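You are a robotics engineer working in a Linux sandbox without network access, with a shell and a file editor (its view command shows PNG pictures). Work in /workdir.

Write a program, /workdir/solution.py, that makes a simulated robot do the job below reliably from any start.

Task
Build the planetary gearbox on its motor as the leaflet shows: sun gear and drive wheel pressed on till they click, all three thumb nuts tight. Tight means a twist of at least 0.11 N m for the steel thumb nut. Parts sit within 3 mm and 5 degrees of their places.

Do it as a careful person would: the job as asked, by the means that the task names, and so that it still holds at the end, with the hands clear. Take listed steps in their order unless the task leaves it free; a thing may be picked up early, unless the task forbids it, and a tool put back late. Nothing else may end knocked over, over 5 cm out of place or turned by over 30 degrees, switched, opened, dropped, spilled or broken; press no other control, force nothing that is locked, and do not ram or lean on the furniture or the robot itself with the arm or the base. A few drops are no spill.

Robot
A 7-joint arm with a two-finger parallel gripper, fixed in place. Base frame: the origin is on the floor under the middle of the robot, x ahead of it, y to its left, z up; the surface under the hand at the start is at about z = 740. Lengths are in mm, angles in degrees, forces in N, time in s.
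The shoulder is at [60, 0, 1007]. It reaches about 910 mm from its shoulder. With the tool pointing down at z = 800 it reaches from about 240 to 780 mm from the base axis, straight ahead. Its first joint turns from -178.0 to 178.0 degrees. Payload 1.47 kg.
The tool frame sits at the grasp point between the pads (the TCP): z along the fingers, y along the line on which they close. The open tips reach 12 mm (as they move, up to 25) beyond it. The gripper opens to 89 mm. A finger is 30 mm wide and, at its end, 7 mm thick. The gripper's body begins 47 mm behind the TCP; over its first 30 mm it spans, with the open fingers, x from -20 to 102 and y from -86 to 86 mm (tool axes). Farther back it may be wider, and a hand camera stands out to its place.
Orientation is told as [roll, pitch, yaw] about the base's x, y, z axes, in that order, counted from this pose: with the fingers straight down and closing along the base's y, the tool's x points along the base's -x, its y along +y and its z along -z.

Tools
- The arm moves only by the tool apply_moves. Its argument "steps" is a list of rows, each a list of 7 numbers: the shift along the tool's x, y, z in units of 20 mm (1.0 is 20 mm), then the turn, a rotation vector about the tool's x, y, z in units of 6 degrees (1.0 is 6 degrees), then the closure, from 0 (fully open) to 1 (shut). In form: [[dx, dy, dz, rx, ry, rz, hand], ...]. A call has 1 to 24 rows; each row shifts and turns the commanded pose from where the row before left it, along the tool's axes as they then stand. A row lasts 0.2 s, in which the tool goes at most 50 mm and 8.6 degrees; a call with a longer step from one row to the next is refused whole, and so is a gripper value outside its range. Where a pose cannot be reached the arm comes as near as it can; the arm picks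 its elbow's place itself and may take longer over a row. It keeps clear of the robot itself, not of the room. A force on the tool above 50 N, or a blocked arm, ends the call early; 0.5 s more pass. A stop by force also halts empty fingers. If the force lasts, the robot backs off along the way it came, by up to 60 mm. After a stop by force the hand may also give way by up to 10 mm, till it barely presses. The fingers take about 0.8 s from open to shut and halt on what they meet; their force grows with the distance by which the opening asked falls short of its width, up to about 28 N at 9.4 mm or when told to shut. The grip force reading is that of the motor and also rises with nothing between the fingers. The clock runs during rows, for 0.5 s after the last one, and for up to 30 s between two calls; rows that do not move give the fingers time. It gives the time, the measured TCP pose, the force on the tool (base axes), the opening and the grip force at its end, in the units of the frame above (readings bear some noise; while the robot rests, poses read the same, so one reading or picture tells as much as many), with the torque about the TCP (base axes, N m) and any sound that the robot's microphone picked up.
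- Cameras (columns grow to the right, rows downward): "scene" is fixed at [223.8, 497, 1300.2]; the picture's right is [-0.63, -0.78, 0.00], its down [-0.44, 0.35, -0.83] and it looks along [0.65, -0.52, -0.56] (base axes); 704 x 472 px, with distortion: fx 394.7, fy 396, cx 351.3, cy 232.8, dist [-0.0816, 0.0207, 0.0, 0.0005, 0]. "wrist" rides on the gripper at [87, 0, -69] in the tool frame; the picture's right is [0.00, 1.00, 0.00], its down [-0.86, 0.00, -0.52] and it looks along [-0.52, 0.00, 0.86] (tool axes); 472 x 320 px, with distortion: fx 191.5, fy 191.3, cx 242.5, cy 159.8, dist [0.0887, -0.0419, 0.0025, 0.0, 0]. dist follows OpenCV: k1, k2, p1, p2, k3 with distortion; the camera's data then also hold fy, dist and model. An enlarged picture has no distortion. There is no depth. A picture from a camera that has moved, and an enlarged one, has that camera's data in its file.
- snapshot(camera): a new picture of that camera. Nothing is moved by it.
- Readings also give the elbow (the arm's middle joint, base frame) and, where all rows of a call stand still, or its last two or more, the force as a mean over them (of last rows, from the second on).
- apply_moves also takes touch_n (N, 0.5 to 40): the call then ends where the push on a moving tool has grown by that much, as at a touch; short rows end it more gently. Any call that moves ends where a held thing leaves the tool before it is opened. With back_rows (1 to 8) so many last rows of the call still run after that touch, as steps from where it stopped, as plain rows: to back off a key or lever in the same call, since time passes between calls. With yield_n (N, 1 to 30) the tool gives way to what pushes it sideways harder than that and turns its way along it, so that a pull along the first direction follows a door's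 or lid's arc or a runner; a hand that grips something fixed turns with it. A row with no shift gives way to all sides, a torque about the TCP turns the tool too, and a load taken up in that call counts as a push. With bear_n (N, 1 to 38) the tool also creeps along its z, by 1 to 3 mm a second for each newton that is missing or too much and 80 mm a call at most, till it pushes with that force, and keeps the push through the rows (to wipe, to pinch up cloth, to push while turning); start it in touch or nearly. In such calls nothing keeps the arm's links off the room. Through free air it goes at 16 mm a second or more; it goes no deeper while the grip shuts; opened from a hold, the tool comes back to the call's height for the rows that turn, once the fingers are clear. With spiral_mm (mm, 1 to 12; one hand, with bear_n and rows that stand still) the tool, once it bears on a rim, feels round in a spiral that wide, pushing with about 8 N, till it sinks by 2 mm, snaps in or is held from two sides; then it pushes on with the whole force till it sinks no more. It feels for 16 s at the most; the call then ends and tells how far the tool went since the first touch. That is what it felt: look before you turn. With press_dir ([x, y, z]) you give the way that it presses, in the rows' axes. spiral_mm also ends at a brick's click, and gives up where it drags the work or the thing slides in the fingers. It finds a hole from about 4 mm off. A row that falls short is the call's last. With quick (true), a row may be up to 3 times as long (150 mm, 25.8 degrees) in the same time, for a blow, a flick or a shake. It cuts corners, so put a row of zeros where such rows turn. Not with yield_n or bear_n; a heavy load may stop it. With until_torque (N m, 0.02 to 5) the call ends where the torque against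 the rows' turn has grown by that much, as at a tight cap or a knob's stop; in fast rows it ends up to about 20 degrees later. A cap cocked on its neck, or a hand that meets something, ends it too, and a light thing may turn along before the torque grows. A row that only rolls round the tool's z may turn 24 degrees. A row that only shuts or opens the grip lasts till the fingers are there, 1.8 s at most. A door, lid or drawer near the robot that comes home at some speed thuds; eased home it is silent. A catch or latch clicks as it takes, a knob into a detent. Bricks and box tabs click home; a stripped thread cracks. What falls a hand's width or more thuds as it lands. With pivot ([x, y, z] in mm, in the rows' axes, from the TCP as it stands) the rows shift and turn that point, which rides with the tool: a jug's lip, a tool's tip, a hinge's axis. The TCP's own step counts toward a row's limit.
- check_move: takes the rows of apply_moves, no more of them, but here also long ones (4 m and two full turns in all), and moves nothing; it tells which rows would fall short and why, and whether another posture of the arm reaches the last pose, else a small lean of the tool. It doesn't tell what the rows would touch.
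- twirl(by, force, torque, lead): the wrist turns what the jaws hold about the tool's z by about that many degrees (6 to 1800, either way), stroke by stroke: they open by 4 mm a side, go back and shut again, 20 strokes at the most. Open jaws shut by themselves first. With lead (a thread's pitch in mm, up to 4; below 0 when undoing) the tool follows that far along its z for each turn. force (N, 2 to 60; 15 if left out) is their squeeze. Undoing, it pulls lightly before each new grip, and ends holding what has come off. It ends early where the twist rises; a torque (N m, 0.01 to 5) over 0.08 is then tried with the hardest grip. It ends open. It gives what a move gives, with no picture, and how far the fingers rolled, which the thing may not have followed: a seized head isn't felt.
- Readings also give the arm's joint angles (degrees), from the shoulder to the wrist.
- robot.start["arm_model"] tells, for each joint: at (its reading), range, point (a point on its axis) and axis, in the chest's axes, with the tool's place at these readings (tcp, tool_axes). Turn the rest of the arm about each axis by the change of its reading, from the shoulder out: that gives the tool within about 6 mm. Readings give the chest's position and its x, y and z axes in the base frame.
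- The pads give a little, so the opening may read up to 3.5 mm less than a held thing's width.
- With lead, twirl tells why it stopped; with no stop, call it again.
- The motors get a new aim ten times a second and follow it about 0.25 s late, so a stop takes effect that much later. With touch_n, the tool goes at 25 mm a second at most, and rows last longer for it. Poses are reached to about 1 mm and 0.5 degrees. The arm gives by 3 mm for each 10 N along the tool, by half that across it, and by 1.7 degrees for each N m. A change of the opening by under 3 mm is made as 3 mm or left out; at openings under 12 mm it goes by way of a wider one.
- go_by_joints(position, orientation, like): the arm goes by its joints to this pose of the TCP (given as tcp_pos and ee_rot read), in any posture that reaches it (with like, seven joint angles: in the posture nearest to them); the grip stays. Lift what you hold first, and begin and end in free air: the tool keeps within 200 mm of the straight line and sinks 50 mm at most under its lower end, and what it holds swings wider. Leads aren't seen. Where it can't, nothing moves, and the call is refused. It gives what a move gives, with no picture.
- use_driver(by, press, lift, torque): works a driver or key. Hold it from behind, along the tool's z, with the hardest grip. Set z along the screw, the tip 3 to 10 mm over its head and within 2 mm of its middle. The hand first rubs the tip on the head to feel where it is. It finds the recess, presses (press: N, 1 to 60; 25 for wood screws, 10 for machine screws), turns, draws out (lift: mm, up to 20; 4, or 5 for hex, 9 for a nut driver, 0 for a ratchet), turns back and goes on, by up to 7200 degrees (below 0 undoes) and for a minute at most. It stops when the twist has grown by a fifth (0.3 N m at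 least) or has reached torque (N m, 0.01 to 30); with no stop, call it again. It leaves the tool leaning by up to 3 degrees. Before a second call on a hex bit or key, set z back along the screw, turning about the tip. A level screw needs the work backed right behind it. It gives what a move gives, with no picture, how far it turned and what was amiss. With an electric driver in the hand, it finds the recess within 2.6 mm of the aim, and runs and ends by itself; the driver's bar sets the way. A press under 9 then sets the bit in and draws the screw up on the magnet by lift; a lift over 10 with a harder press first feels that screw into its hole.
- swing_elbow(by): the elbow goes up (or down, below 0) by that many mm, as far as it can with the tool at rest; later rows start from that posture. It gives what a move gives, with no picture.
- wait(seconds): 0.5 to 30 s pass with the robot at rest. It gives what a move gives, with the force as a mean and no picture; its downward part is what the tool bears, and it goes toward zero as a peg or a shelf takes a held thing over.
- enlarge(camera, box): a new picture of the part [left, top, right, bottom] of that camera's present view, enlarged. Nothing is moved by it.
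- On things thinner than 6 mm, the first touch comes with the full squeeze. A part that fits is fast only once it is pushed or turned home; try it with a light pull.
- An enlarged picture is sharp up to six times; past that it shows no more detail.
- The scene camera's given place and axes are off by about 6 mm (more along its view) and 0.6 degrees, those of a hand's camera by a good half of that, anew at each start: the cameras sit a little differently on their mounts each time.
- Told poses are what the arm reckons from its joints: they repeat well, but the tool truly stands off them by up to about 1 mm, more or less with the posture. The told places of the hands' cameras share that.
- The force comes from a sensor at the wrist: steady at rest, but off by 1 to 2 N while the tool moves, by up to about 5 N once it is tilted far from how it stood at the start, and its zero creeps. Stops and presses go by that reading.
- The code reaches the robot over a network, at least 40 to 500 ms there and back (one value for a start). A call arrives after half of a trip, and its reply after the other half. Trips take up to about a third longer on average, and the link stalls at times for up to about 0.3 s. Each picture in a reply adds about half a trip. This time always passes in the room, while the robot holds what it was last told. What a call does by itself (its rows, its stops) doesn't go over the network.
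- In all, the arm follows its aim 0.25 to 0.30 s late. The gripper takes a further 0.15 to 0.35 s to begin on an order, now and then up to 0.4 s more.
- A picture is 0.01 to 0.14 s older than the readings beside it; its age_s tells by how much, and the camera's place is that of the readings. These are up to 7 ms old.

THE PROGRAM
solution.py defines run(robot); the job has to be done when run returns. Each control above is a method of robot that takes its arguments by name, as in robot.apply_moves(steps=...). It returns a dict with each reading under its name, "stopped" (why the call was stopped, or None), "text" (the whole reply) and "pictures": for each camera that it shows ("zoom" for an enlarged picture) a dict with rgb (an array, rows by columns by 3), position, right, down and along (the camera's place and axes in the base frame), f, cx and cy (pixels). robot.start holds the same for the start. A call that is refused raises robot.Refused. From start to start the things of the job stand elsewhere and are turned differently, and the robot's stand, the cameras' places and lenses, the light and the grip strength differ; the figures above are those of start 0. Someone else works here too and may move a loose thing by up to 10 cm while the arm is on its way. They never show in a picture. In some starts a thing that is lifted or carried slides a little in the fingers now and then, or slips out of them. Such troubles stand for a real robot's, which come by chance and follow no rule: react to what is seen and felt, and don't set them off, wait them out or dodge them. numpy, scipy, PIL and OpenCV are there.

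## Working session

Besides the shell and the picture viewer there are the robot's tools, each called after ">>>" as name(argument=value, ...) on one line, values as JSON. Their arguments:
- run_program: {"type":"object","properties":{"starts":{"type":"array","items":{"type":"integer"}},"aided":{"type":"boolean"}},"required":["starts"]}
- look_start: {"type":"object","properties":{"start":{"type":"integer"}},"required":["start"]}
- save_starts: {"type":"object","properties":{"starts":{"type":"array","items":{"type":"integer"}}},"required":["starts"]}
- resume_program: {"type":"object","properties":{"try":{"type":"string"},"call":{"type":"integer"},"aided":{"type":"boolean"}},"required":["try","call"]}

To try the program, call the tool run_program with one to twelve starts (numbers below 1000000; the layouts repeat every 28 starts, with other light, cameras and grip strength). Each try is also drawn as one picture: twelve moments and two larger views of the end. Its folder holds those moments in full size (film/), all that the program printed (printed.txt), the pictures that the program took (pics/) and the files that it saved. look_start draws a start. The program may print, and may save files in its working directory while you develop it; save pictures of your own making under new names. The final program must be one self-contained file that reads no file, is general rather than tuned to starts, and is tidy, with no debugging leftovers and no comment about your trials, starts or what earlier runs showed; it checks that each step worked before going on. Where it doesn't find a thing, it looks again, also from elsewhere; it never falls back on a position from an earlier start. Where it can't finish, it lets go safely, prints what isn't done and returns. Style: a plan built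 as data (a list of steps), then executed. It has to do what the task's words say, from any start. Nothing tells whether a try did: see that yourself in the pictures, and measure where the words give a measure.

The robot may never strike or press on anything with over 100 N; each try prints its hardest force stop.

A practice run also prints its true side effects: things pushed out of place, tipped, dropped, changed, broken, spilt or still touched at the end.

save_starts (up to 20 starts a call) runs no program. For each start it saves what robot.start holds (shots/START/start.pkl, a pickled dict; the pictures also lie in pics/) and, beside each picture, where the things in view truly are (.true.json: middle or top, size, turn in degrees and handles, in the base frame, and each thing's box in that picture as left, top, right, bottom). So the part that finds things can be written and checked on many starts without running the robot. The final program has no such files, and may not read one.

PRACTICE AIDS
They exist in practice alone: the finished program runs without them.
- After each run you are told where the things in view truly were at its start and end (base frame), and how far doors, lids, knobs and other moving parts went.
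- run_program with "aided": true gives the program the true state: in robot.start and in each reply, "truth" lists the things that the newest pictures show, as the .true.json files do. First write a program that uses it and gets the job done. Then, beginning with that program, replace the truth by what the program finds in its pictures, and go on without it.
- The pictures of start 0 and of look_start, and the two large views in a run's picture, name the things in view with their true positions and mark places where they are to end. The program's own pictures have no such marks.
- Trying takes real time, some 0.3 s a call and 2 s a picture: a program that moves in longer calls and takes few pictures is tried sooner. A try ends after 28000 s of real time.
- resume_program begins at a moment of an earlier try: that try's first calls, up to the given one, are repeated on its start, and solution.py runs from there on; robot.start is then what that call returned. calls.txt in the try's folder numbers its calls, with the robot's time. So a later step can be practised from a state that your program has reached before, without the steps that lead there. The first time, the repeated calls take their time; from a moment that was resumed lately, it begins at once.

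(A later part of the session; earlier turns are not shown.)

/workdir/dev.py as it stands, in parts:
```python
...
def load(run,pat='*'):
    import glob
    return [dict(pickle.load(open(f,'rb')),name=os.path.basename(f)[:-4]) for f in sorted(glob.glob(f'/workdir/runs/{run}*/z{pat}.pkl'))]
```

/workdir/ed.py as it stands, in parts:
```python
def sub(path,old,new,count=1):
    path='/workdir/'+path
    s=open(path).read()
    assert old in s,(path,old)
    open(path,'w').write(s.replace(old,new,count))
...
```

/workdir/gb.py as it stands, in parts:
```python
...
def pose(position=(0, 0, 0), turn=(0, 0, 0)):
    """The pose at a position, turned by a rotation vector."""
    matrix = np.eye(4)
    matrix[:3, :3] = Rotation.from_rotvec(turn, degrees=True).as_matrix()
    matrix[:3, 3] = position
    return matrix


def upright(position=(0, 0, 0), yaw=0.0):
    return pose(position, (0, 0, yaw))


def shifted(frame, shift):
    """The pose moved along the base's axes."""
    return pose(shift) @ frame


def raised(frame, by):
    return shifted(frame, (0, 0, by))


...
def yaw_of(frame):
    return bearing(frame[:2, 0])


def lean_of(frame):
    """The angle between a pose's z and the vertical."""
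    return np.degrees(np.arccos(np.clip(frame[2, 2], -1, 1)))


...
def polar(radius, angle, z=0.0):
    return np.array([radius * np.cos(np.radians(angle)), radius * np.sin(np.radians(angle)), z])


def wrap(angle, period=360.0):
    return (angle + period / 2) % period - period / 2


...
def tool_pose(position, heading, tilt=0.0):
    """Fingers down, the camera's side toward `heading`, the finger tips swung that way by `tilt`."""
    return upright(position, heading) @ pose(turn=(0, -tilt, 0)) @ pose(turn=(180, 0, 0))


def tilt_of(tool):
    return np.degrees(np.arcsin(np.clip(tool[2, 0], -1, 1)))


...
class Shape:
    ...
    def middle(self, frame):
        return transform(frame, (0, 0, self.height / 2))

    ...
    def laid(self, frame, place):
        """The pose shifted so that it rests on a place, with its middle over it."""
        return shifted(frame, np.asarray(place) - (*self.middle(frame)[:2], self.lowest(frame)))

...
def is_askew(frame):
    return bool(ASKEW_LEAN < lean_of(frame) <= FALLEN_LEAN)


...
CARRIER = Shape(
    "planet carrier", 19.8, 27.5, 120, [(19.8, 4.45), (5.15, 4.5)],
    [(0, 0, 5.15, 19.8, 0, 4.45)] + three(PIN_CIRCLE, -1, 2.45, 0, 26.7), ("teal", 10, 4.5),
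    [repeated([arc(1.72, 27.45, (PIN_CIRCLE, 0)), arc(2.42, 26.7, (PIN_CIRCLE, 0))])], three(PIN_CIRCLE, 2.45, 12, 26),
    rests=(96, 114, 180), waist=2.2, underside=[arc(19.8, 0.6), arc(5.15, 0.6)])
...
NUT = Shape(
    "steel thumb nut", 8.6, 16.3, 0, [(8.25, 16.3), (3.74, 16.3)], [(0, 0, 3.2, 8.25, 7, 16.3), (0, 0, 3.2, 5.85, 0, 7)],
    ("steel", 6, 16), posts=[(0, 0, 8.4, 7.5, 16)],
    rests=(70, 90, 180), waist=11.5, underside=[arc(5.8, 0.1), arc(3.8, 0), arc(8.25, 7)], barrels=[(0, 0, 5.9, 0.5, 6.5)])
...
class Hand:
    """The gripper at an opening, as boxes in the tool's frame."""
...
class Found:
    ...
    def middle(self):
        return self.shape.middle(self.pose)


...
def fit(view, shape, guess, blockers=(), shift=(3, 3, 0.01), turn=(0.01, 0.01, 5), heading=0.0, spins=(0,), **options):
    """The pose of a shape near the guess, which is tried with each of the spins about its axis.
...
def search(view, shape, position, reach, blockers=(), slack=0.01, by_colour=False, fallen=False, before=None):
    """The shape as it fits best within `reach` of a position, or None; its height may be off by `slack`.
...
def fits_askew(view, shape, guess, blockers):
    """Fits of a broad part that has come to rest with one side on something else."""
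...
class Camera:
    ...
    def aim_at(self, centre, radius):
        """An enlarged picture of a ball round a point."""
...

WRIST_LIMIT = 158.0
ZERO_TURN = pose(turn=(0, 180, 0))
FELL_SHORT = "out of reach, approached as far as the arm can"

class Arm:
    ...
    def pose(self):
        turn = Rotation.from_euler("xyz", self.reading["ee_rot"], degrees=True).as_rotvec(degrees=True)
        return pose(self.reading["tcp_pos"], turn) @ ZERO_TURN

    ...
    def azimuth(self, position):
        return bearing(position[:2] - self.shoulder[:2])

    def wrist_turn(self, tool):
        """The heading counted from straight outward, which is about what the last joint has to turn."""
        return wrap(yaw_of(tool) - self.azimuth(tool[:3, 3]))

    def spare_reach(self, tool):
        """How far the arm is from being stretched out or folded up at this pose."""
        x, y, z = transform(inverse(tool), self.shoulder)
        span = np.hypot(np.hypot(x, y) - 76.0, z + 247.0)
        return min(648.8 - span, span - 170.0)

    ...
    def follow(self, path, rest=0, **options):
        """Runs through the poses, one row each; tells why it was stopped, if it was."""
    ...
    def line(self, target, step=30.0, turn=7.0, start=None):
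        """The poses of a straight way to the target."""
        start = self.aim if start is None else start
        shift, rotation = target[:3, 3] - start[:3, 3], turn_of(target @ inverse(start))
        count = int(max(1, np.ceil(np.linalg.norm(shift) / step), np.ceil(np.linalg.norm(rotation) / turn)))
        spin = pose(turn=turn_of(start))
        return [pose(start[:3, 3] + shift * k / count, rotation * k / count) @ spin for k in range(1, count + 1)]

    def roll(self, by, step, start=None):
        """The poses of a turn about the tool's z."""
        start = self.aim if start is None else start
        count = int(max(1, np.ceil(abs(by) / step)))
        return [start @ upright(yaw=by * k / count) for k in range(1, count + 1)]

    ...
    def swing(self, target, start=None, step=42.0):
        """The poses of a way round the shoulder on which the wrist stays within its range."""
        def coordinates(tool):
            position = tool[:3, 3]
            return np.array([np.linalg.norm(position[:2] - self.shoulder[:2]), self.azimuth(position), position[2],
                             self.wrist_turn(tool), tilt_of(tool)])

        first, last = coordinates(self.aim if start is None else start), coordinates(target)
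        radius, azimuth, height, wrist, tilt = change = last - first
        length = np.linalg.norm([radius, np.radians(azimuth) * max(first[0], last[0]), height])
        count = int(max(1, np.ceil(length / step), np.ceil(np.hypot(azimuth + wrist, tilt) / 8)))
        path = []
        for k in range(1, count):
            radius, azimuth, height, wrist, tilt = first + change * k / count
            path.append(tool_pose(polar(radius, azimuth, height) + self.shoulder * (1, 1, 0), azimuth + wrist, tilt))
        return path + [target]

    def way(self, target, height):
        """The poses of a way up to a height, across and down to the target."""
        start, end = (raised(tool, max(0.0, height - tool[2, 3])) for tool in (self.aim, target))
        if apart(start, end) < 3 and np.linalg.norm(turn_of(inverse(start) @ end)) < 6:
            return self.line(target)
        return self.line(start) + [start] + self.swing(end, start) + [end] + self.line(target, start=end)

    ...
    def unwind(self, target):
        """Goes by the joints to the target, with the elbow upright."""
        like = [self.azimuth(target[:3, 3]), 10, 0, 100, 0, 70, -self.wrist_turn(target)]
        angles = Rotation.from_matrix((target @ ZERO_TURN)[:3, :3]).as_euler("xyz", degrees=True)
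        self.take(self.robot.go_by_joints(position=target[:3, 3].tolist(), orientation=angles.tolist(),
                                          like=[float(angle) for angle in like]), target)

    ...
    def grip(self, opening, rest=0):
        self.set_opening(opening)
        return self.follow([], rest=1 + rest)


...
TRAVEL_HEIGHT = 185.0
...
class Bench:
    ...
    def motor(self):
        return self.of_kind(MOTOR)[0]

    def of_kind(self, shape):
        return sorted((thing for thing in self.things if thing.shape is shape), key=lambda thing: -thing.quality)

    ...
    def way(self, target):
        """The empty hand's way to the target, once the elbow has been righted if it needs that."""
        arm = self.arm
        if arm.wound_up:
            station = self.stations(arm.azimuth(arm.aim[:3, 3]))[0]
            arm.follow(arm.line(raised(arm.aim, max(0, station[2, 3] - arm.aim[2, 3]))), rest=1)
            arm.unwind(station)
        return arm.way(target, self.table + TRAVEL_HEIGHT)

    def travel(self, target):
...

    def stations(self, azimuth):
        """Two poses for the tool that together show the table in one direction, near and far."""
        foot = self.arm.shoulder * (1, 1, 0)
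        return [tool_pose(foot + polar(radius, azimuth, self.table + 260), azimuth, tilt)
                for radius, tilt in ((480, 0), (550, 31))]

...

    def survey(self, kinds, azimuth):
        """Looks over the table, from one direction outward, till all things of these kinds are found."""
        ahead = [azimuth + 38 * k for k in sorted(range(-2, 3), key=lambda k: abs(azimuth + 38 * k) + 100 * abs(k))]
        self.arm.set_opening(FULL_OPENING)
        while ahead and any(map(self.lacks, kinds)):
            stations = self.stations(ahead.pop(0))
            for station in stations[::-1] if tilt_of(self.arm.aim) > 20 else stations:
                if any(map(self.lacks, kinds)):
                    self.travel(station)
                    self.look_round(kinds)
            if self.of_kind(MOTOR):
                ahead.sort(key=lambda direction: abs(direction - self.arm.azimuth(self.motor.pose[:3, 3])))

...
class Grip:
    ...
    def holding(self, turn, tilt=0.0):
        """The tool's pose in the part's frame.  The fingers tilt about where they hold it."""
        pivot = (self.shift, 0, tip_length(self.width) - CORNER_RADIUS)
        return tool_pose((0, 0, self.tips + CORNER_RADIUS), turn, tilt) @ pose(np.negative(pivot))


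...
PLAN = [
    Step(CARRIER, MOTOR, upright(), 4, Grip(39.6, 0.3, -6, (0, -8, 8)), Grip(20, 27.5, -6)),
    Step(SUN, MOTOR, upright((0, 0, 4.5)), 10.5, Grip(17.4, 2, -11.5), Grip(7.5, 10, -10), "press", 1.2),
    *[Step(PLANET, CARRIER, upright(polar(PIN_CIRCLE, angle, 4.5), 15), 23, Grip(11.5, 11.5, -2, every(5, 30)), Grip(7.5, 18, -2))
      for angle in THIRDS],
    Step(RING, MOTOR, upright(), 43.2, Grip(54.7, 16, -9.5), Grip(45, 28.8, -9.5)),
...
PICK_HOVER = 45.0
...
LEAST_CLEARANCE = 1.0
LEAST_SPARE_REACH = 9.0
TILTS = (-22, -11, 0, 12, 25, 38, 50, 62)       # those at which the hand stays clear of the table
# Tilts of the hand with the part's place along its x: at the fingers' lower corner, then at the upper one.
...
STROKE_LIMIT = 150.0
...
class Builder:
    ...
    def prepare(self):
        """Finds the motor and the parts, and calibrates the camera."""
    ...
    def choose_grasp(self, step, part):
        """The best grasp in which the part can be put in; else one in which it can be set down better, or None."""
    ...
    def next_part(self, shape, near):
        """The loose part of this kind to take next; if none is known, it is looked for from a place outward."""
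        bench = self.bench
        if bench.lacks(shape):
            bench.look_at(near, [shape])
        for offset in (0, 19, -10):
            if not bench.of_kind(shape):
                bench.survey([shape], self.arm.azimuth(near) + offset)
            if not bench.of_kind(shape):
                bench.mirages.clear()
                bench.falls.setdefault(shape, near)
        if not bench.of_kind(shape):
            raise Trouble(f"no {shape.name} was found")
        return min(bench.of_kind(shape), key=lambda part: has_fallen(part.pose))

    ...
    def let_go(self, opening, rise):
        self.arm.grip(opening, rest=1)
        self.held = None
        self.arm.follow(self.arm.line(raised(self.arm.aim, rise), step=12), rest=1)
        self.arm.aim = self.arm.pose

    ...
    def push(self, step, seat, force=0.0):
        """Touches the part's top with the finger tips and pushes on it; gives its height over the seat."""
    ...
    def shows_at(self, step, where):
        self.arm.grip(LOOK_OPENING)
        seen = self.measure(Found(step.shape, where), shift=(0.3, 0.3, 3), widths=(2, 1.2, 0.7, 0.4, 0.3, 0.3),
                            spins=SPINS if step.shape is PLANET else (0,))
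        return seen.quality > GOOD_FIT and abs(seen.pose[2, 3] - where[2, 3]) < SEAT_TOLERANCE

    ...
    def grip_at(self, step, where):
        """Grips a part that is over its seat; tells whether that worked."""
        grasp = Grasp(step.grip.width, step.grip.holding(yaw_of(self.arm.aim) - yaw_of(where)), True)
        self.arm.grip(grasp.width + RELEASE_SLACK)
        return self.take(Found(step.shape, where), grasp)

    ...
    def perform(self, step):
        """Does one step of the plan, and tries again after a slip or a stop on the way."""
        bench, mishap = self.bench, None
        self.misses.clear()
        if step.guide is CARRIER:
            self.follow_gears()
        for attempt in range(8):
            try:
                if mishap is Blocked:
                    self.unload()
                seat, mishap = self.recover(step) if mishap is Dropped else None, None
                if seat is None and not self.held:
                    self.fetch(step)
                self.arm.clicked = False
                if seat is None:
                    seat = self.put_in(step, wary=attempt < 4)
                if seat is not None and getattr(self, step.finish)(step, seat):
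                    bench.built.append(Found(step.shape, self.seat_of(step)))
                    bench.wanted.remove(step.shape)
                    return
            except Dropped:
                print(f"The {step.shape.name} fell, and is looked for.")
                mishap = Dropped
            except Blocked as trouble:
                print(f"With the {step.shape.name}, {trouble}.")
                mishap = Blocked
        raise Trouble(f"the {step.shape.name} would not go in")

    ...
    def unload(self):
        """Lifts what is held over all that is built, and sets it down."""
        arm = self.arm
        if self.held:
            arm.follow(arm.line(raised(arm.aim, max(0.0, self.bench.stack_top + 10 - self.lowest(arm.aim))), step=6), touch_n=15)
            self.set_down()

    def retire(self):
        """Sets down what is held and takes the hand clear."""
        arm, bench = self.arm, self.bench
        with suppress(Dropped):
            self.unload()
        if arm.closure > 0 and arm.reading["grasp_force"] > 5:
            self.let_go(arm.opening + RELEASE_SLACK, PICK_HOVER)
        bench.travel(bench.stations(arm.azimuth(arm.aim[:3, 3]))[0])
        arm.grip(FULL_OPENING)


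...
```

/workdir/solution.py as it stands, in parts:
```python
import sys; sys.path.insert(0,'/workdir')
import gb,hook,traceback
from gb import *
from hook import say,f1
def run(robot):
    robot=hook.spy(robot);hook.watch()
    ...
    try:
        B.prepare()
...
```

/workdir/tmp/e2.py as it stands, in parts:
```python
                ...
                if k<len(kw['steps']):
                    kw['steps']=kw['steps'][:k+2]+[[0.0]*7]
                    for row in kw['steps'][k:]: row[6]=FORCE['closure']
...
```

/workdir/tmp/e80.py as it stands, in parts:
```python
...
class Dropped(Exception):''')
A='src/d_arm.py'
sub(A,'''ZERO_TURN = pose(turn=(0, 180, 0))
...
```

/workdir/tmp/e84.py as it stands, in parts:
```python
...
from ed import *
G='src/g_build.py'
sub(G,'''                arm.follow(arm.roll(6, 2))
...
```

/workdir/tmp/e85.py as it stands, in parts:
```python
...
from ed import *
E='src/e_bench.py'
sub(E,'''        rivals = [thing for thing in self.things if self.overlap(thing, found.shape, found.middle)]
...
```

```bash
cd /workdir && grep -l "twirl" runs/*/log.txt runs/*/calls.txt 2>/dev/null | head; grep -h "twirl" runs/*/log.txt | head -12 | cut -c1-420; grep -v "^   \|^#" runs/032_start255/log.txt | tail -42 | cut -c1-150
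```

```text
runs/009_start0/log.txt
runs/009_start29/log.txt
runs/009_start60/log.txt
runs/031_start257/log.txt
runs/009_start0/calls.txt
runs/009_start29/calls.txt
runs/009_start60/calls.txt
runs/031_start257/calls.txt
#238 t424 twirl {'by': 1800, 'force': 20, 'torque': 0.16, 'lead': 1.0} P[579.2 130.3 862.1] R[0.2 0.2 34.5] F[-0.1 0.2 -0.1] T[-0.03 0.03 0.01] w26.0 g0.1  {'fingers rolled': 1180.0, 'strokes': 7}
#239 t484 twirl {'by': 1800, 'force': 20, 'torque': 0.16, 'lead': 1.0} P[579.3 130.4 859.3] R[0.7 -0.3 33.8] F[0.1 0.2 -0.3] T[-0.03 0.03 0.00] w26.0 g0.1  {'fingers rolled': 900.0, 'strokes': 6}
#240 t507 twirl {'by': 1800, 'force': 20, 'torque': 0.16, 'lead': 1.0} P[579.4 130.5 859.5] R[0.1 -0.7 114.9] F[0.3 0.4 0.0] T[-0.08 0.05 0.00] w26.0 g0.0 STOP the twist at the wrist rose to the torque asked for {'fingers rolled': 85.0, 'strokes': 3}
#258 t597 twirl {'by': 1800, 'force': 20, 'torque': 0.16, 'lead': 1.0} P[579.0 69.8 862.2] R[-1.2 -0.1 24.6] F[0.7 0.3 -0.2] T[-0.06 0.09 0.00] w26.0 g0.1  {'fingers rolled': 1160.0, 'strokes': 7}
#259 t657 twirl {'by': 1800, 'force': 20, 'torque': 0.16, 'lead': 1.0} P[579.4 69.6 860.1] R[-1.0 0.1 24.2] F[1.0 0.0 -0.3] T[-0.02 0.12 -0.01] w26.0 g0.0  {'fingers rolled': 900.0, 'strokes': 6}
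#260 t689 twirl {'by': 1800, 'force': 20, 'torque': 0.16, 'lead': 1.0} P[578.9 69.7 859.8] R[0.3 0.8 135.7] F[0.5 0.1 -0.3] T[-0.02 0.07 -0.01] w25.6 g0.0 STOP the twist at the wrist rose to the torque asked for {'fingers rolled': 109.0, 'strokes': 4}
#278 t779 twirl {'by': 1800, 'force': 20, 'torque': 0.16, 'lead': 1.0} P[632.8 99.6 862.6] R[0.8 -0.1 -1.3] F[0.6 0.4 0.0] T[-0.08 0.06 -0.01] w25.6 g0.2  {'fingers rolled': 1170.0, 'strokes': 7}
#279 t839 twirl {'by': 1800, 'force': 20, 'torque': 0.16, 'lead': 1.0} P[632.9 99.4 860.6] R[1.2 -0.6 -1.8] F[0.6 0.3 -0.1] T[-0.09 0.10 -0.01] w25.6 g0.1  {'fingers rolled': 900.0, 'strokes': 6}
#280 t862 twirl {'by': 1800, 'force': 20, 'torque': 0.16, 'lead': 1.0} P[633.8 98.4 864.2] R[-1.3 0.4 164.6] F[-0.2 -0.3 2.6] T[-0.09 0.07 -0.01] w0.0 g22.9 STOP the grip shut on nothing {'fingers rolled': 10.0, 'strokes': 1}
#281 t864 twirl {'by': 1800, 'force': 20, 'torque': 0.16, 'lead': 1.0} P[634.1 98.2 864.7] R[-1.3 0.5 164.6] F[0.6 0.4 -0.2] T[-0.09 0.09 -0.01] w0.0 g23.2 STOP the jaws are shut, and hold nothing {'fingers rolled': 0.0, 'strokes': 0}
#282 t867 twirl {'by': 1800, 'force': 20, 'torque': 0.16, 'lead': 1.0} P[634.1 98.2 864.7] R[-1.3 0.5 164.6] F[0.6 0.4 -0.1] T[-0.10 0.13 -0.01] w0.0 g22.7 STOP the jaws are shut, and hold nothing {'fingers rolled': 0.0, 'strokes': 0}
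#245 t379 twirl {'by': 1800, 'force': 20, 'torque': 0.16, 'lead': 1.0} P[633.4 100.1 863.5] R[0.2 -0.8 24.7] F[0.2 -0.2 0.2] T[0.04 0.01 0.02] w25.9 g0.0  {'fingers rolled': 1070.0, 'strokes': 7}
THING planet gear [690.9 -164.7 740.5] 0.79
THING sun gear [676.8 64.5 740.5] 0.88
THING drive wheel [669.6 -283.6 740.5] 0.89
THING planet gear [870.9 185.1 740.5] 0.76
THING steel thumb nut [813.1 113.6 740.5] 0.83
=== CHECKPOINT 0 after call 59
STEP 0 planet carrier
GRASP planet carrier True tilt 0 swing 0 wrist 13
CONFIRM planet carrier True True [647.9 119.7 754.3] lean 0 to -156 true [647.0, 120.0, 754.0] 0 -177.0
GRIP planet carrier [-5.42 -0.06 24.24] q 0.91 true [-0.9 -0.2 -0.0] tilt 0
FORCE low planet carrier r 129
The planet carrier fell, and is looked for.
DROP planet carrier from motor 114 z 69
TRUTH scene [('planet carrier', [662.0, 78.0, 759.0], 179.0, 20)]
DROP planet carrier [('[-35 128 19]', 20)]
NOTE planet carrier False [663.2 74.5 753.5] lean 180 q 0.56
NOTE planet carrier True [662.0 75.8 760.5] lean 11 q 0.52
GRASP planet carrier False tilt -0 swing 0 wrist -18
CONFIRM planet carrier False False [662.0 75.8 757.9] lean 11 to 150 true [662.0, 78.0, 759.0] 20 179.0
NOTE planet carrier False [664.8 74.3 754.2] lean 0 q 0.53
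NOTE planet carrier False [663.4 74.9 753.5] lean 180 q 0.59
NOTE planet carrier False [663.8 75.0 760.2] lean 0 q 0.50
NOTE planet carrier True [661.0 76.6 760.1] lean 20 q 0.87
GRASP planet carrier False tilt 0 swing 0 wrist -28
CONFIRM planet carrier False False [661.0 76.6 760.3] lean 20 to 139 true [662.0, 78.0, 759.0] 20 179.0
NOTE planet carrier False [664.7 74.1 755.1] lean 0 q 0.53
NOTE planet carrier False [663.5 74.8 753.5] lean 180 q 0.54
NOTE planet carrier True [661.2 76.8 760.3] lean 20 q 0.90
GRASP planet carrier False tilt 0 swing 0 wrist -28
CONFIRM planet carrier False False [661.2 76.8 760.3] lean 20 to 138 true [662.0, 78.0, 759.0] 20 179.0
NOTE planet carrier False [664.8 74.1 754.2] lean 0 q 0.50
NOTE planet carrier False [663.4 75.0 753.5] lean 180 q 0.53
TROUBLE Trouble('no planet carrier was found')
Traceback (most recent call last):
  File "solution.py", line 15, in run
  File "/workdir/gb.py", line 1777, in perform
  File "/workdir/gb.py", line 1428, in fetch
  File "/workdir/gb.py", line 1420, in next_part
gb.Trouble: no planet carrier was found

TRUTH scene [('planet carrier', [662.0, 78.0, 759.0], 179.0, 20), ('planet gear', [626.0, 5.0, 749.0], -73.0, 0), ('planet gear', [874.0, 186.0, 749.0
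TRUTH wrist [('planet carrier', [662.0, 78.0, 759.0], 179.0, 20), ('planet gear', [626.0, 5.0, 749.0], -73.0, 0), ('planet gear', [874.0, 186.0, 749.0
```

```bash
cd /workdir && grep -hv "^   \|^#\|^GRASP\|^CONFIRM\|^GRIP\|^HELD\|^GAP" runs/030_start257/log.txt runs/031_start257/log.txt | cut -c1-600 | head -30; grep -A8 "NOTE planet carrier True \[661.0" runs/032_start255/log.txt | cut -c1-170; grep "^#36[0-2]" runs/032_start235/log.txt | cut -c1-150; sed -n 335,407p src/c_vision.py
```

```text
loosen yaw0 -99.0 T0 -0.01 -4:-5:-5 -8:-8:-4 -12:-12:-3 -16:-16:-2 -20:-20:-3 -24:-25:-3 -28:-28:-3 -32:-33:-2 -36:-36:-3 -40:-40:-3 -44:-44:-4 -48:-48:-2 -52:-52:-3 -56:-56:-2
tighten yaw0 -43.0 T0 -0.02 3:2:0 6:5:-1 8:8:0 12:11:-1 15:14:0 18:17:-2 21:20:1 24:23:0 26:26:-2 30:29:-2 33:32:1 36:35:-3 39:38:0 42:41:1 45:44:2 48:47:2 51:50:2 54:53:3 57:56:5 60:59:4 63:62:4 66:65:4 69:68:6 72:70:7 75:72:11 78:73:7 80:73:9 83:73:7 86:74:9 90:74:10 93:74:11 96:75:8 98:75:8 101:76:12 105:77:10 107:78:11
again yaw0 -121.0 T0 -0.03 1:-0:8 3:-0:8 4:-0:7 6:-0:7 7:1:8 9:1:10 10:1:10 12:1:12 13:2:9 14:2:12 16:2:10 18:3:13
loosen yaw0 -124.0 T0 -0.01 -2:-1:-7 -4:-1:-10 -6:-1:-6 -8:-2:-6 -10:-2:-7 -12:-2:-12 -14:-4:-7 -16:-6:-7 -18:-7:-9 -20:-9:-7 -22:-11:-7 -24:-13:-6 -26:-15:-3 -28:-17:-5 -30:-19:-5 -32:-21:-3 -34:-23:-4 -36:-25:-4 -38:-27:-4 -40:-29:-3
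SHOWS steel thumb nut True
after screw yaw0 -146.0 T0 0.01 1:1:9 3:1:8 4:2:13 6:2:14 7:2:12 9:3:11 10:3:10 12:3:10 13:3:11 15:3:9 16:4:8 18:4:7 19:4:6 21:4:9
SHOWS steel thumb nut True
after screw yaw0 76.0 T0 0.02 -1:-1:-5 -3:-3:-4 -4:-4:-2 -6:-6:-3 -8:-7:-1 -9:-9:-2 -10:-10:-3 -12:-12:-3 -13:-13:-2 -15:-15:-2 -16:-16:-2 -18:-18:-1 -20:-19:-2 -21:-21:-1
LAB until 0.03 zero -0.01 t0 -0.01 True hand -9 nut -8 T -0.03
LAB until 0.05 zero -0.01 t0 -0.02 True hand -2 nut -2 T -0.04
LAB until 0.07 zero -0.01 t0 0.01 True hand 4 nut 4 T -0.03
LAB until 0.09 zero 0.00 t0 -0.01 True hand 11 nut 11 T -0.02
LAB until 0.11 zero -0.01 t0 -0.01 True hand 10 nut 10 T -0.07
LAB until 0.13 zero 0.00 t0 0.01 True hand 17 nut 17 T -0.07
LAB until 0.15 zero 0.00 t0 0.01 True hand 19 nut 20 T -0.01
LAB until 0.03 zero 0.00 t0 0.02 True hand -9 nut -9 T -0.03
LAB until 0.05 zero 0.00 t0 0.01 True hand -6 nut -6 T -0.02
LAB until 0.07 zero -0.01 t0 -0.02 True hand 2 nut 2 T -0.04
LAB until 0.09 zero -0.01 t0 -0.03 True hand 8 nut 8 T -0.06
LAB until 0.11 zero -0.01 t0 0.00 True hand 11 nut 11 T -0.03
LAB until 0.13 zero 0.00 t0 0.02 True hand 16 nut 17 T -0.05
LAB until 0.15 zero 0.00 t0 -0.01 True hand 19 nut 20 T -0.06
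LAB slip 1.5 25 (T 0.16) 29 (T 0.11) 33 (T 0.09)
LAB slip 3 26 (T 0.09) 28 (T 0.12) 30 (T 0.08)
LAB slip 8 26 (T 0.11) 28 (T 0.12) 30 (T 0.09)
LAB slip 23.5 28 (T 0.09) 36 (T 0.03) 37 (T 0.08)
LAB twirl 0.12 nut 33 clock: 1113.8 tcp_pos: [632.0, 48.0, 856.8] ee_rot: [0.2, -0 {'fingers rolled': 1.0, 'strokes': 2}
LAB twirl 0.15 nut 22 clock: 1162.5 tcp_pos: [632.7, 48.6, 856.7] ee_rot: [-0.1, - {'fingers rolled': 52.0, 'strokes': 2}
LAB twirl 0.25 nut 27 clock: 1183.0 tcp_pos: [632.3, 48.4, 856.9] ee_rot: [-0.2, - {'fingers rolled': 200.0, 'strokes': 2}
NOTE planet carrier True [661.0 76.6 760.1] lean 20 q 0.87
GRASP planet carrier False tilt 0 swing 0 wrist -28
#636 t1113 mv17  P[665.7 71.8 816.4] R[-0.1 0.0 158.6] F[0.4 1.0 0.0] T[-0.13 0.07 0.02] w49.7 g0.0 J3 1  
   search planet carrier v[637] [679.91 69.77 760.47] yaw -105.3 lean 114 q 0.23 n 157
CONFIRM planet carrier False False [661.0 76.6 760.3] lean 20 to 139 true [662.0, 78.0, 759.0] 20 179.0
#638 t1121 mv13  P[611.2 71.3 930.7] R[0.2 14.9 -172.9] F[0.6 1.0 -0.1] T[-0.11 0.13 -0.02] w88.8 g0.0 J3 5  
   search planet carrier v[645] [663.97 74.47 743.68] yaw 62.9 lean 0 q 0.42 n 259
   search planet carrier v[646] [755.36 51.94 743.87] yaw 91.2 lean 0 q 0.43 n 278
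   search planet carrier v[647] [765.07 48.08 739.48] yaw 94.4 lean 0 q 0.08 n 281
#360 t668 mv2  P[731.5 50.5 855.4] R[0.0 -0.4 57.5] F[0.6 0.4 -1.0] T[-0.07 -0.04 0.00] w21.6 g0.1 J3 -21  
#361 t670 mv5  P[731.3 50.6 900.6] R[0.0 -0.4 57.4] F[-0.4 0.4 -1.0] T[-0.07 -0.04 -0.01] w21.6 g0.1 J3 -22  
#362 t671 mv1  P[731.3 50.6 900.6] R[0.0 -0.4 57.5] F[-0.2 0.5 -1.0] T[-0.09 -0.05 -0.01] w59.7 g0.1 J3 -22  
    eyes = np.array([found.view.camera[:3, 3] for found in finds])
    rays = np.array([found.middle for found in finds]) - eyes
    first, second = eyes + rays * np.linalg.lstsq(rays.T * (1, -1), eyes[1] - eyes[0], rcond=None)[0][:, None]
    best = max(finds, key=lambda found: found.quality)
    if np.linalg.norm(first - second) > 1.5:
        return None
    return Found(best.shape, shifted(best.pose, (first + second) / 2 - best.middle), np.mean([found.quality for found in finds]))


def painted(shape, tint, margin=0.0):
    low, high = np.array(PAINTS[shape.paint[0]])
    margin = margin * np.array([5, 1, 1.5])
    return bool(np.all((tint > low - margin) & (tint < high + margin)))


class Camera:
    """The wrist camera.

    The pose that it is told to have is `told_mount` on the tool, moved by `offset` along the base's axes.
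    `correction` leads from there to its true pose.
    """

    def __init__(self, robot, arm):
        self.robot, self.arm = robot, arm
        self.lens = robot.start["pictures"]["wrist"]
        self.told_mount = inverse(arm.pose) @ camera_pose(self.lens)
        self.offset, self.correction = np.zeros(3), np.eye(4)

    @property
    def mount(self):
        return self.told_mount @ self.correction

    def tool_at(self, told):
        """The tool's pose at a picture, which tells it more finely than the readings do."""
        return shifted(told, -self.offset) @ inverse(self.told_mount)

    def match_readings(self, tools, tolds):
        """Brings the told poses into line with the tool's readings, from pairs of them at several headings."""
        terms = np.vstack([np.hstack([tool[:3, :3], np.eye(3)[:, :2]]) for tool in tools])
        gaps = np.concatenate([told[:3, 3] - tool[:3, 3] for tool, told in zip(tools, tolds)])
        solution = np.linalg.lstsq(terms, gaps, rcond=None)[0]
        turn = np.mean([turn_of(inverse(tool) @ told) for tool, told in zip(tools, tolds)], 0)
        self.told_mount, self.offset = pose(solution[:3], turn), np.append(solution[3:], 0)

    def fingers(self, view):
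        """The gripper, as something that hides things in a picture just taken."""
        return Hand(self.arm.opening), self.tool_at(view.told)

    def enlarge(self, box):
        picture = self.robot.enlarge(camera="wrist", box=[int(round(side)) for side in box])["pictures"]["zoom"]
        return View(picture, self.tool_at(camera_pose(picture)) @ self.mount)

    def aim_at(self, centre, radius):
        """An enlarged picture of a ball round a point."""
        lens = self.lens
        corners = np.array([polar(radius, angle) for angle in range(0, 360, 30)])
        points = transform(inverse(self.arm.pose @ self.mount), centre) + corners
        flat = points[:, :2] / np.maximum(points[:, 2:], 1.0)
        square = np.minimum((flat ** 2).sum(1, keepdims=True), 2.0)
        pixels = lens["f"] * flat * (1 + lens["dist"][0] * square + lens["dist"][1] * square ** 2) + (lens["cx"], lens["cy"])
        size = np.array(lens["rgb"].shape[1::-1])
        half = np.minimum(np.maximum(np.ptp(pixels, axis=0) / 2, size / 12), size / 2)
        middle = np.clip((pixels.min(0) + pixels.max(0)) / 2, half, size - half)
        return self.enlarge([*(middle - half), *(middle + half)])

    def overview(self, z):
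        """All that shows above the open fingers, laid flat at height z."""
        height, width = self.lens["rgb"].shape[:2]
        views = [self.enlarge([left * width, top * height, (left + 0.315) * width, (top + 0.325) * height])
                 for top in (0, 0.31) for left in (0.055, 0.35, 0.645)]
        corners = np.vstack([view.on_plane(view.corners(), z) for view in views])[:, :2]
        eye = views[0].camera[:2, 3]
        return TopView(views, np.maximum(corners.min(0), eye - 450), np.minimum(corners.max(0), eye + 450), z, 0.75)
```

```bash
cd /workdir && sed -n 268,334p src/c_vision.py; cat > tmp/t.py <<'EOF'
import sys; sys.path.insert(0,'/workdir')
import gb,hook
from gb import *
class R: pass
B=hook.restore(R(),'/workdir/runs/032_start235/ck_10.pkl');arm=B.arm;b=B.bench
p=B.next_part(NUT,b.motor.pose[:3,3]);g=B.choose_grasp(PLAN[10],p);t=raised(p.pose@g.holding,45)
for u in arm.way(t,b.table+185): print(hook.f1(u[:3,3],0),round(arm.wrist_turn(u)),round(tilt_of(u)),round(arm.spare_reach(u)),end=' | ')
EOF
python3 tmp/t.py
```

```text
        change = np.zeros(len(numbers))
        for _ in range(6):
            weight = strength / (1 + ((error + slopes @ change) / (0.4 * width)) ** 2) / 0.3 ** 2
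            change = -np.linalg.solve(slopes.T * weight @ slopes + stiffness,
                                      slopes.T * weight @ error + stiffness @ (numbers - start))
        numbers = numbers + change
    return numbers


def fit(view, shape, guess, blockers=(), shift=(3, 3, 0.01), turn=(0.01, 0.01, 5), heading=0.0, spins=(0,), **options):
    """The pose of a shape near the guess, which is tried with each of the spins about its axis.

    `shift` and `turn` tell how far off the guess may be, in level axes whose x points along `heading`.
    """
    spreads = [*shift, *turn[:2], turn[2] if shape.period or has_fallen(guess) else 0.01]
    level = upright(guess[:3, 3], heading)
    before, finds = inverse(view.camera) @ level, []
    for spin in spins:
        after = inverse(level) @ guess @ upright(yaw=spin)
        sight = Sight(view, shape, lambda numbers: before @ pose(numbers[:3], numbers[3:]) @ after, list(blockers))
        finds.append(sight.rate(refine([sight], np.zeros(6), spreads, **options)))
    return max(finds, key=lambda found: found.quality)


def search(view, shape, position, reach, blockers=(), slack=0.01, by_colour=False, fallen=False, before=None):
    """The shape as it fits best within `reach` of a position, or None; its height may be off by `slack`.

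    It is taken to stand upright, unless it may have fallen.  From straight above a part looks much the same
    either way up, so the reverse of how it lay `before` has to fit clearly better.
    """
    position = np.array(position, float)
    eye = view.camera[:3, 3]
    lift = shape.height * np.linalg.norm(position[:2] - eye[:2]) / (eye[2] - position[2] - shape.height)
    half = reach + 1.4 * shape.radius + 16 + lift
    grain = max(0.2, 0.047 * shape.radius * fallen, 0.15 * slack, half / 260, 0.9 * np.linalg.norm(eye - position) / view.focal)
    top = TopView([view], position[:2] - half, position[:2] + half, position[2], grain)
    places = [place for _, place in top.candidates(shape, position[2], 12) if np.linalg.norm(place - position) <= reach
              and (not by_colour or painted(shape, top.tint(shape, place)))]
    guesses = [upright(place, top.best_yaw(shape, place)[0]) for place in places[:3]]
    if not fallen:
        return max((fit(view, shape, guess, blockers, (3, 3, slack)) for guess in guesses),
                   key=lambda found: found.quality, default=None)

    def support(found):
        reverse = before and found.pose[:3, 2] @ before.pose[:3, 2] < -0.85
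        doubt = max(shape.likeness, 0.15 * before.handled) if reverse else 0.1 * is_askew(found.pose)
        return found.extent * (found.quality - 0.5 - doubt)

    expected = [before.pose] if before and has_fallen(before.pose) else []
    options = [fit(view, shape, guess, blockers, turn=(4 if shape.period and lies(guess) else 0.01, 0.01, 5),
                   heading=bearing(guess[:2, 2])) for guess in guesses + expected + top.best_lies(shape, position, reach)]
    if shape.radius > 15 and all(found.quality < 0.7 for found in options):
        options += chain(*(fits_askew(view, shape, guess, blockers) for guess in guesses[:2]))
    return max((found for found in options if painted(shape, top.body_tint(found), 0.15)), key=support, default=None)


def fits_askew(view, shape, guess, blockers):
    """Fits of a broad part that has come to rest with one side on something else."""
    for lean, way in product((8, 20), range(0, 360, 45)):
        tipped = shape.laid(pose(turn=polar(lean, way)) @ guess, guess[:3, 3])
        found = fit(view, shape, tipped, blockers, (5, 5, 2), (6, 6, 8), widths=(4, 3, 2, 1.2, 0.7, 0.4, 0.3))
        if is_askew(found.pose):
            yield found


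def seen_twice(finds):
    """The part at the place where the lines of sight to two finds of it meet, or None if they do not."""Traceback (most recent call last):
  File "/workdir/tmp/t.py", line 7, in <module>
    for u in arm.way(t,b.table+185): print(hook.f1(u[:3,3],0),round(arm.wrist_turn(u)),round(tilt_of(u)),round(arm.spare_reach(u)),end=' | ')
                                     ~~~~~^^^^^^^^^^^^^^^^^^^^^^^^^^^^^^^^^^^^^^^^^^^^^^^^^^^^^^^^^^^^^^^^^^^^^^^^^^^^^^^^^^^^^^^^^^^^^^^^^^^
TypeError: say() got an unexpected keyword argument 'end'
```

```bash
cd /workdir && grep -v "^   \|^#" runs/032_start172/log.txt | sed -n '/^FORCE/,$p' | cut -c1-140 | head -40
```

```text
FORCE high planet gear r 55
The planet gear fell, and is looked for.
DROP planet gear from motor 32 z 138
TRUTH scene [('planet gear', [261.0, 150.0, 749.0], -18.0, 0), ('planet gear', [702.0, 122.0, 749.0], 37.0, 0), ('planet gear', [594.0, 9.0,
DROP planet gear [('[-336 0 9]', 0)]
ATSEAT planet gear None
NOTE planet gear True [572.7 187.5 753.3] lean 110 q 0.49
GRASP planet gear True tilt 0 swing 0 wrist 6
CONFIRM planet gear True True [593.9 9.2 749.1] lean 0 to -137 true [594.0, 9.0, 749.0] 0 -8.0
GRIP planet gear [-1.68 0.31 35.95] q 0.74 true [0.3 0.1 -0.1] tilt 0
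HELD planet gear [-1.84 0.22 35.95] q 0.70 true [-0.1 -0.9 -0.6] tilt 0
GAP planet gear -0.17
SHOWS planet gear True
=== CHECKPOINT 3 after call 184
STEP 3 planet gear
GRASP planet gear True tilt 0 swing 0 wrist 41
CONFIRM planet gear True True [701.8 122.0 749.1] lean 0 to -139 true [702.0, 122.0, 749.0] 0 37.0
GRIP planet gear [-2.05 0.22 35.88] q 0.88 true [0.3 0.2 -0.4] tilt 0
HELD planet gear [-2.04 0.16 35.88] q 0.91 true [0.9 -0.4 -0.5] tilt 0
GAP planet gear -0.42
SHOWS planet gear True
=== CHECKPOINT 4 after call 204
STEP 4 planet gear
GRASP planet gear False tilt -12 swing 0 wrist 133
CONFIRM planet gear False False [572.7 187.5 753.3] lean 110 to -95
NOTE planet gear True [619.2 114.0 753.3] lean 110 q 0.62
GRASP planet gear False tilt -12 swing 0 wrist -90
CONFIRM planet gear False False [619.2 114.0 753.3] lean 110 to 90
NOTE planet gear True [628.8 182.8 753.5] lean 90 q 0.51
GRASP planet gear False tilt -12 swing 0 wrist 51
CONFIRM planet gear False False [628.8 182.8 753.5] lean 90 to 180
NOTE planet gear True [628.7 181.3 753.5] lean 90 q 0.50
GRASP planet gear False tilt -12 swing 0 wrist 51
CONFIRM planet gear False False [628.7 181.3 753.5] lean 90 to 180
NOTE planet gear False [629.1 184.6 753.5] lean 90 q 0.55
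NOTE planet gear True [628.4 120.0 753.5] lean 90 q 0.53
GRASP planet gear False tilt -12 swing 0 wrist -81
CONFIRM planet gear False False [628.4 120.0 753.5] lean 90 to 180
NOTE planet gear False [628.3 117.6 753.5] lean 90 q 0.53
NOTE planet gear False [628.9 179.5 753.5] lean 90 q 0.51
```

```bash
cd /workdir && cat > tmp/e86.py <<'EOF'
import sys; sys.path.insert(0,'/workdir')
from ed import *
C='src/c_vision.py';D='src/d_arm.py';E='src/e_bench.py';G='src/g_build.py'
sub(C,'''    if shape.radius > 15 and all(found.quality < 0.7 for found in options):
        options += chain(*(fits_askew(view, shape, guess, blockers) for guess in guesses[:2]))
''','''    tipped = [before.pose] if before and is_askew(before.pose) else []
    if shape.radius > 15 and all(found.quality < 0.7 for found in options):
        tipped += [shape.laid(pose(turn=polar(lean, way)) @ guess, guess[:3, 3])
                   for guess, lean, way in product(guesses[:2], (8, 20), range(0, 360, 45))]
    options += fits_askew(view, shape, tipped, blockers)
''')
sub(C,'''def fits_askew(view, shape, guess, blockers):
    """Fits of a broad part that has come to rest with one side on something else."""
    for lean, way in product((8, 20), range(0, 360, 45)):
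        tipped = shape.laid(pose(turn=polar(lean, way)) @ guess, guess[:3, 3])
        found = fit(view, shape, tipped, blockers,''','''def fits_askew(view, shape, guesses, blockers):
    """Fits of a broad part that has come to rest with one side on something else."""
    for guess in guesses:
        found = fit(view, shape, guess, blockers,''')
sub(D,'''        """The poses of a way round the shoulder on which the wrist stays within its range."""
''','''        """The poses of a way round the shoulder on which the wrist stays within its range and the arm within its reach."""
''')
sub(D,'''            path.append(tool_pose(polar(radius, azimuth, height) + self.shoulder * (1, 1, 0), azimuth + wrist, tilt))
''','''            tool = tool_pose(polar(radius, azimuth, height) + self.shoulder * (1, 1, 0), azimuth + wrist, tilt)
            beyond = max(0.0, LEAST_SPARE_REACH - self.spare_reach(tool))
            path.append(shifted(tool, polar(1.2 * beyond * np.sign(450 - radius), azimuth)))
''')
sub(D,'''WRIST_LIMIT = 158.0
''','''WRIST_LIMIT = 158.0
LEAST_SPARE_REACH = 9.0
''')
sub(G,'''LEAST_SPARE_REACH = 9.0
''','')
sub(E,'''        arm = self.arm
        if arm.wound_up:
            station = self.stations(arm.azimuth(arm.aim[:3, 3]))[0]
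            arm.follow(arm.line(raised(arm.aim, max(0, station[2, 3] - arm.aim[2, 3]))), rest=1)
            arm.unwind(station)
        return arm.way(target, self.table + TRAVEL_HEIGHT)
''','''        if self.arm.wound_up:
            self.withdraw()
        return self.arm.way(target, self.table + TRAVEL_HEIGHT)

    def withdraw(self):
        """Takes the empty hand up and back to a pose in which the arm is free and its elbow upright."""
        arm = self.arm
        station = self.stations(arm.azimuth(arm.aim[:3, 3]))[0]
        arm.follow(arm.line(raised(arm.aim, max(0, station[2, 3] - arm.aim[2, 3]))), rest=1)
        arm.unwind(station)
''')
sub(G,'''                    self.unload()
                seat,''','''                    self.unload()
                    bench.withdraw()
                seat,''')
sub(E,'''    def stations(self, azimuth):''','''    def stations(self, azimuth, inward=0):''')
sub(E,'''polar(radius, azimuth, self.table + 260), azimuth, tilt)''','''polar(radius - inward, azimuth, self.table + 260), azimuth, tilt)''')
sub(E,'''    def survey(self, kinds, azimuth):''','''    def survey(self, kinds, azimuth, inward=0):''')
sub(E,'''self.stations(ahead.pop(0))''','''self.stations(ahead.pop(0), inward)''')
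sub(G,'''        for offset in (0, 19, -10):
            if not bench.of_kind(shape):
                bench.survey([shape], self.arm.azimuth(near) + offset)
''','''        for offset, inward in ((0, 0), (19, 0), (-10, 150), (9, 0)):
            if not bench.of_kind(shape):
                bench.survey([shape], self.arm.azimuth(near) + offset, inward)
''')
sub('hook.py',"kw['steps']=kw['steps'][:k+2]+[[0.0]*7]","kw['steps']=kw['steps'][:min(k+2,23)]+[[0.0]*7]")
EOF
python3 tmp/e86.py && ./build.sh && cat > tmp/t.py <<'EOF'
import sys; sys.path.insert(0,'/workdir')
import gb,hook
from gb import *
from builtins import print
class R: pass
B=hook.restore(R(),'/workdir/runs/032_start235/ck_10.pkl');arm=B.arm;b=B.bench
p=B.next_part(NUT,b.motor.pose[:3,3]);g=B.choose_grasp(PLAN[10],p);t=raised(p.pose@g.holding,45)
for u in arm.way(t,b.table+185): print(hook.f1(u[:3,3],0),round(arm.wrist_turn(u)),round(tilt_of(u)),round(arm.spare_reach(u)),end=' | ')
print()
for s in b.stations(0,150): print(arm.spare_reach(s))
F=pickle=__import__('pickle').load(open('/workdir/runs/032_start255/fits.pkl','rb'))
f=[x for x in F if x['shape']=='planet carrier' and x['q']>0.85 and x['ids'][0]<637][-1]
v=hook.loadview('/workdir/runs/032_start255',637);part=Found(CARRIER,f['pose']);place=np.array([*part.middle[:2],740.5]);part.pose=CARRIER.laid(part.pose,place)
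s=search(v,CARRIER,place,16,[(Hand(v.w),v.tool)],fallen=True,before=part);print(s.quality,s.middle,lean_of(s.pose))
EOF
python3 tmp/t.py; sed -n '/^class TopView/,/^def /p' src/c_vision.py | head -40
```

```text
[731 51 924] -127 0 30 | [731 51 924] -127 0 30 | [740 63 924] -120 2 15 | [740 74 924] -114 5 10 | [736 85 924] -107 7 12 | [734 96 924] -101 10 13 | [736 108 924] -94 12 14 | [740 120 924] -88 15 14 | [747 133 924] -81 17 14 | [756 147 924] -74 20 14 | [768 162 924] -68 23 13 | [781 177 924] -61 25 13 | [795 194 924] -55 28 12 | [809 211 924] -48 30 10 | [823 229 924] -42 33 9 | [828 244 924] -35 35 17 | [833 260 924] -29 38 23 | [838 276 924] -22 40 28 | [842 292 924] -15 43 31 | [846 308 924] -9 45 31 | [849 325 924] -2 48 29 | [849 325 924] -2 48 29 | [849 325 898] -2 48 30 | [849 325 872] -2 48 29 | [849 325 846] -2 48 28 | [849 325 820] -2 48 25 | 
179.05625221761767
95.21782251634585
0.8727472706761836 [662.30713792  77.65662102 759.71274629] 20.503348210651193
class TopView:
    """Pictures from one camera place, laid flat on a level plane, where level circles show as circles."""

    def __init__(self, views, low, high, z, grain):
        self.eye, self.low, self.z, self.grain = views[0].camera[:3, 3], np.array(low, float), z, grain
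        self.size = np.ceil((np.array(high) - low) / grain).astype(int)
        self.image = np.zeros((*self.size[::-1], 3), np.float32)
        tensor = np.zeros_like(self.image)
        for view in views:
            corners = (view.on_plane(view.corners(), z)[:, :2] - self.low) / grain
            first, last = np.clip([corners.min(0), corners.max(0)], 0, self.size).astype(int)
            if min(last - first) < 4:
                continue
            plane = np.array([[grain, 0, low[0] + grain * first[0]], [0, grain, low[1] + grain * first[1]], [0, 0, z],
                              [0, 0, 1]])
            lens = np.array([[view.focal, 0, view.centre[0]], [0, view.focal, view.centre[1]], [0, 0, 1]])
            excess = grain * view.focal / (self.eye[2] - z)
            source = cv2.GaussianBlur(view.smooth, (0, 0), 0.4 * excess) if excess > 1.5 else view.smooth
            flat = cv2.warpPerspective(source, lens @ inverse(view.camera)[:3] @ plane, tuple(last - first),
                                       flags=cv2.INTER_LINEAR | cv2.WARP_INVERSE_MAP, borderValue=(-1e3,) * 3)
            inside = cv2.erode(flat[..., 0], np.ones((5, 5)))[..., None] >= 0
            dx, dy = (cv2.Sobel(flat, -1, *order, scale=1 / 8) for order in ((1, 0), (0, 1)))
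            xx, yy, xy = (np.einsum("ijk,ijk->ij", *pair) for pair in ((dx, dx), (dy, dy), (dx, dy)))
            window = np.s_[first[1]:last[1], first[0]:last[0]]
            np.copyto(tensor[window], np.dstack([xx - yy, 2 * xy, xx + yy]), where=inside)
            np.copyto(self.image[window], flat, where=inside)
        strengths = tensor[::3, ::3, 2]
        floor = 0.03 + (8 * np.percentile(strengths[strengths > 0], 30) if strengths.any() else 0)
        self.lines = [cv2.GaussianBlur(tensor[..., k] / (tensor[..., 2] + floor), (0, 0), 0.7) for k in (0, 1)]

    def scale(self, z):
        return (self.eye[2] - self.z) / (self.eye[2] - z)

    def cells(self, points):
        """Where points show in this view."""
        return (self.eye[:2] + (points[..., :2] - self.eye[:2]) * self.scale(points[..., 2:]) - self.low) / self.grain

    def circle_fit(self, radius, z):
        """For each cell, how well a circle at height z over it runs along edges."""
        scale = self.scale(z)
```

```bash
cd /workdir && cat > dev_nut.py <<'EOF'
import sys,os; sys.path.insert(0,'/workdir')
import gb,hook,traceback
from gb import *
from hook import say,f1,truth_near,both
def screw(B,step,seat):
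    arm=B.arm;opening=step.grip.width+5
    if not (B.held or B.grip_at(step,raised(seat,B.push(step,seat)))): raise Dropped
    gap=B.gap(seat);B.held=None;arm.held_width=0
    def regrip(wrist,gap=0):
        arm.grip(opening);back=arm.roll(arm.wrist_turn(arm.aim)-wrist,23.5)
        arm.follow(back+[raised(seat,gap)@step.grip.holding(yaw_of(back[-1])-yaw_of(seat))]);arm.grip(0)
    def yaw():
        mid=NUT.middle(seat);B.camera.aim_at(mid,20);t=truth_near(NUT,mid);return t['yaw'] if t else np.nan
    for _ in range(18):
        on,by=raised(arm.aim,-0.8),arm.wrist_turn(arm.aim)+STROKE_LIMIT
        down=arm.follow([arm.aim,on]+arm.roll(by,23.5,on),until_torque=0.07);gap=max(0,gap-by/360)
        if down: break
        regrip(STROKE_LIMIT,gap)
    y0=yaw();out=[]
    def mark(tag): out.append('%s%.0f'%(tag,-wrap(yaw()-y0)))
    regrip(-30);arm.follow(arm.roll(-45,10));mark('L')
    regrip(40);s=arm.follow(arm.roll(72,3),until_torque=0.11);mark('e' if s else 'NOSTOP')
    regrip(0);s=arm.follow(arm.roll(72,3),until_torque=0.16);arm.follow(arm.roll(75,3));mark('A' if s else 'a');g=arm.reading['grasp_force']
    for _ in range(3):
        regrip(70);arm.follow(arm.roll(141,23.5));mark('')
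    B.let_go(opening,PICK_HOVER);mark('end')
    both('NUT g%.0f'%g,*out,B.shows_at(step,seat));return True
Builder.screw=screw
def run(robot):
    robot=hook.spy(robot);hook.watch()
    B=Builder(robot,PLAN);arm=B.arm;b=B.bench;cam=B.camera
    rng=np.random.default_rng(int(abs(robot.start['tcp_pos'][0]*100+robot.start['tcp_pos'][1]*7)))
    if os.getcwd()[-3:] in('255','172','235','262'): hook.force_drops(B,dict(zip(map(int,rng.permutation(13)),['low','low','high'])),rng)
    try:
        B.prepare()
        for k,st in enumerate(PLAN):
            hook.checkpoint(B,k);say('STEP',k,st.shape.name)
            B.perform(st)
        hook.checkpoint(B,13);B.retire()
        print('done')
    except Exception as e:
        print('TROUBLE',repr(e)[:100]);say(traceback.format_exc());hook.evidence(robot)
EOF
cp dev_nut.py solution.py && python3 -c "import solution"
```

```text
(no output)
```

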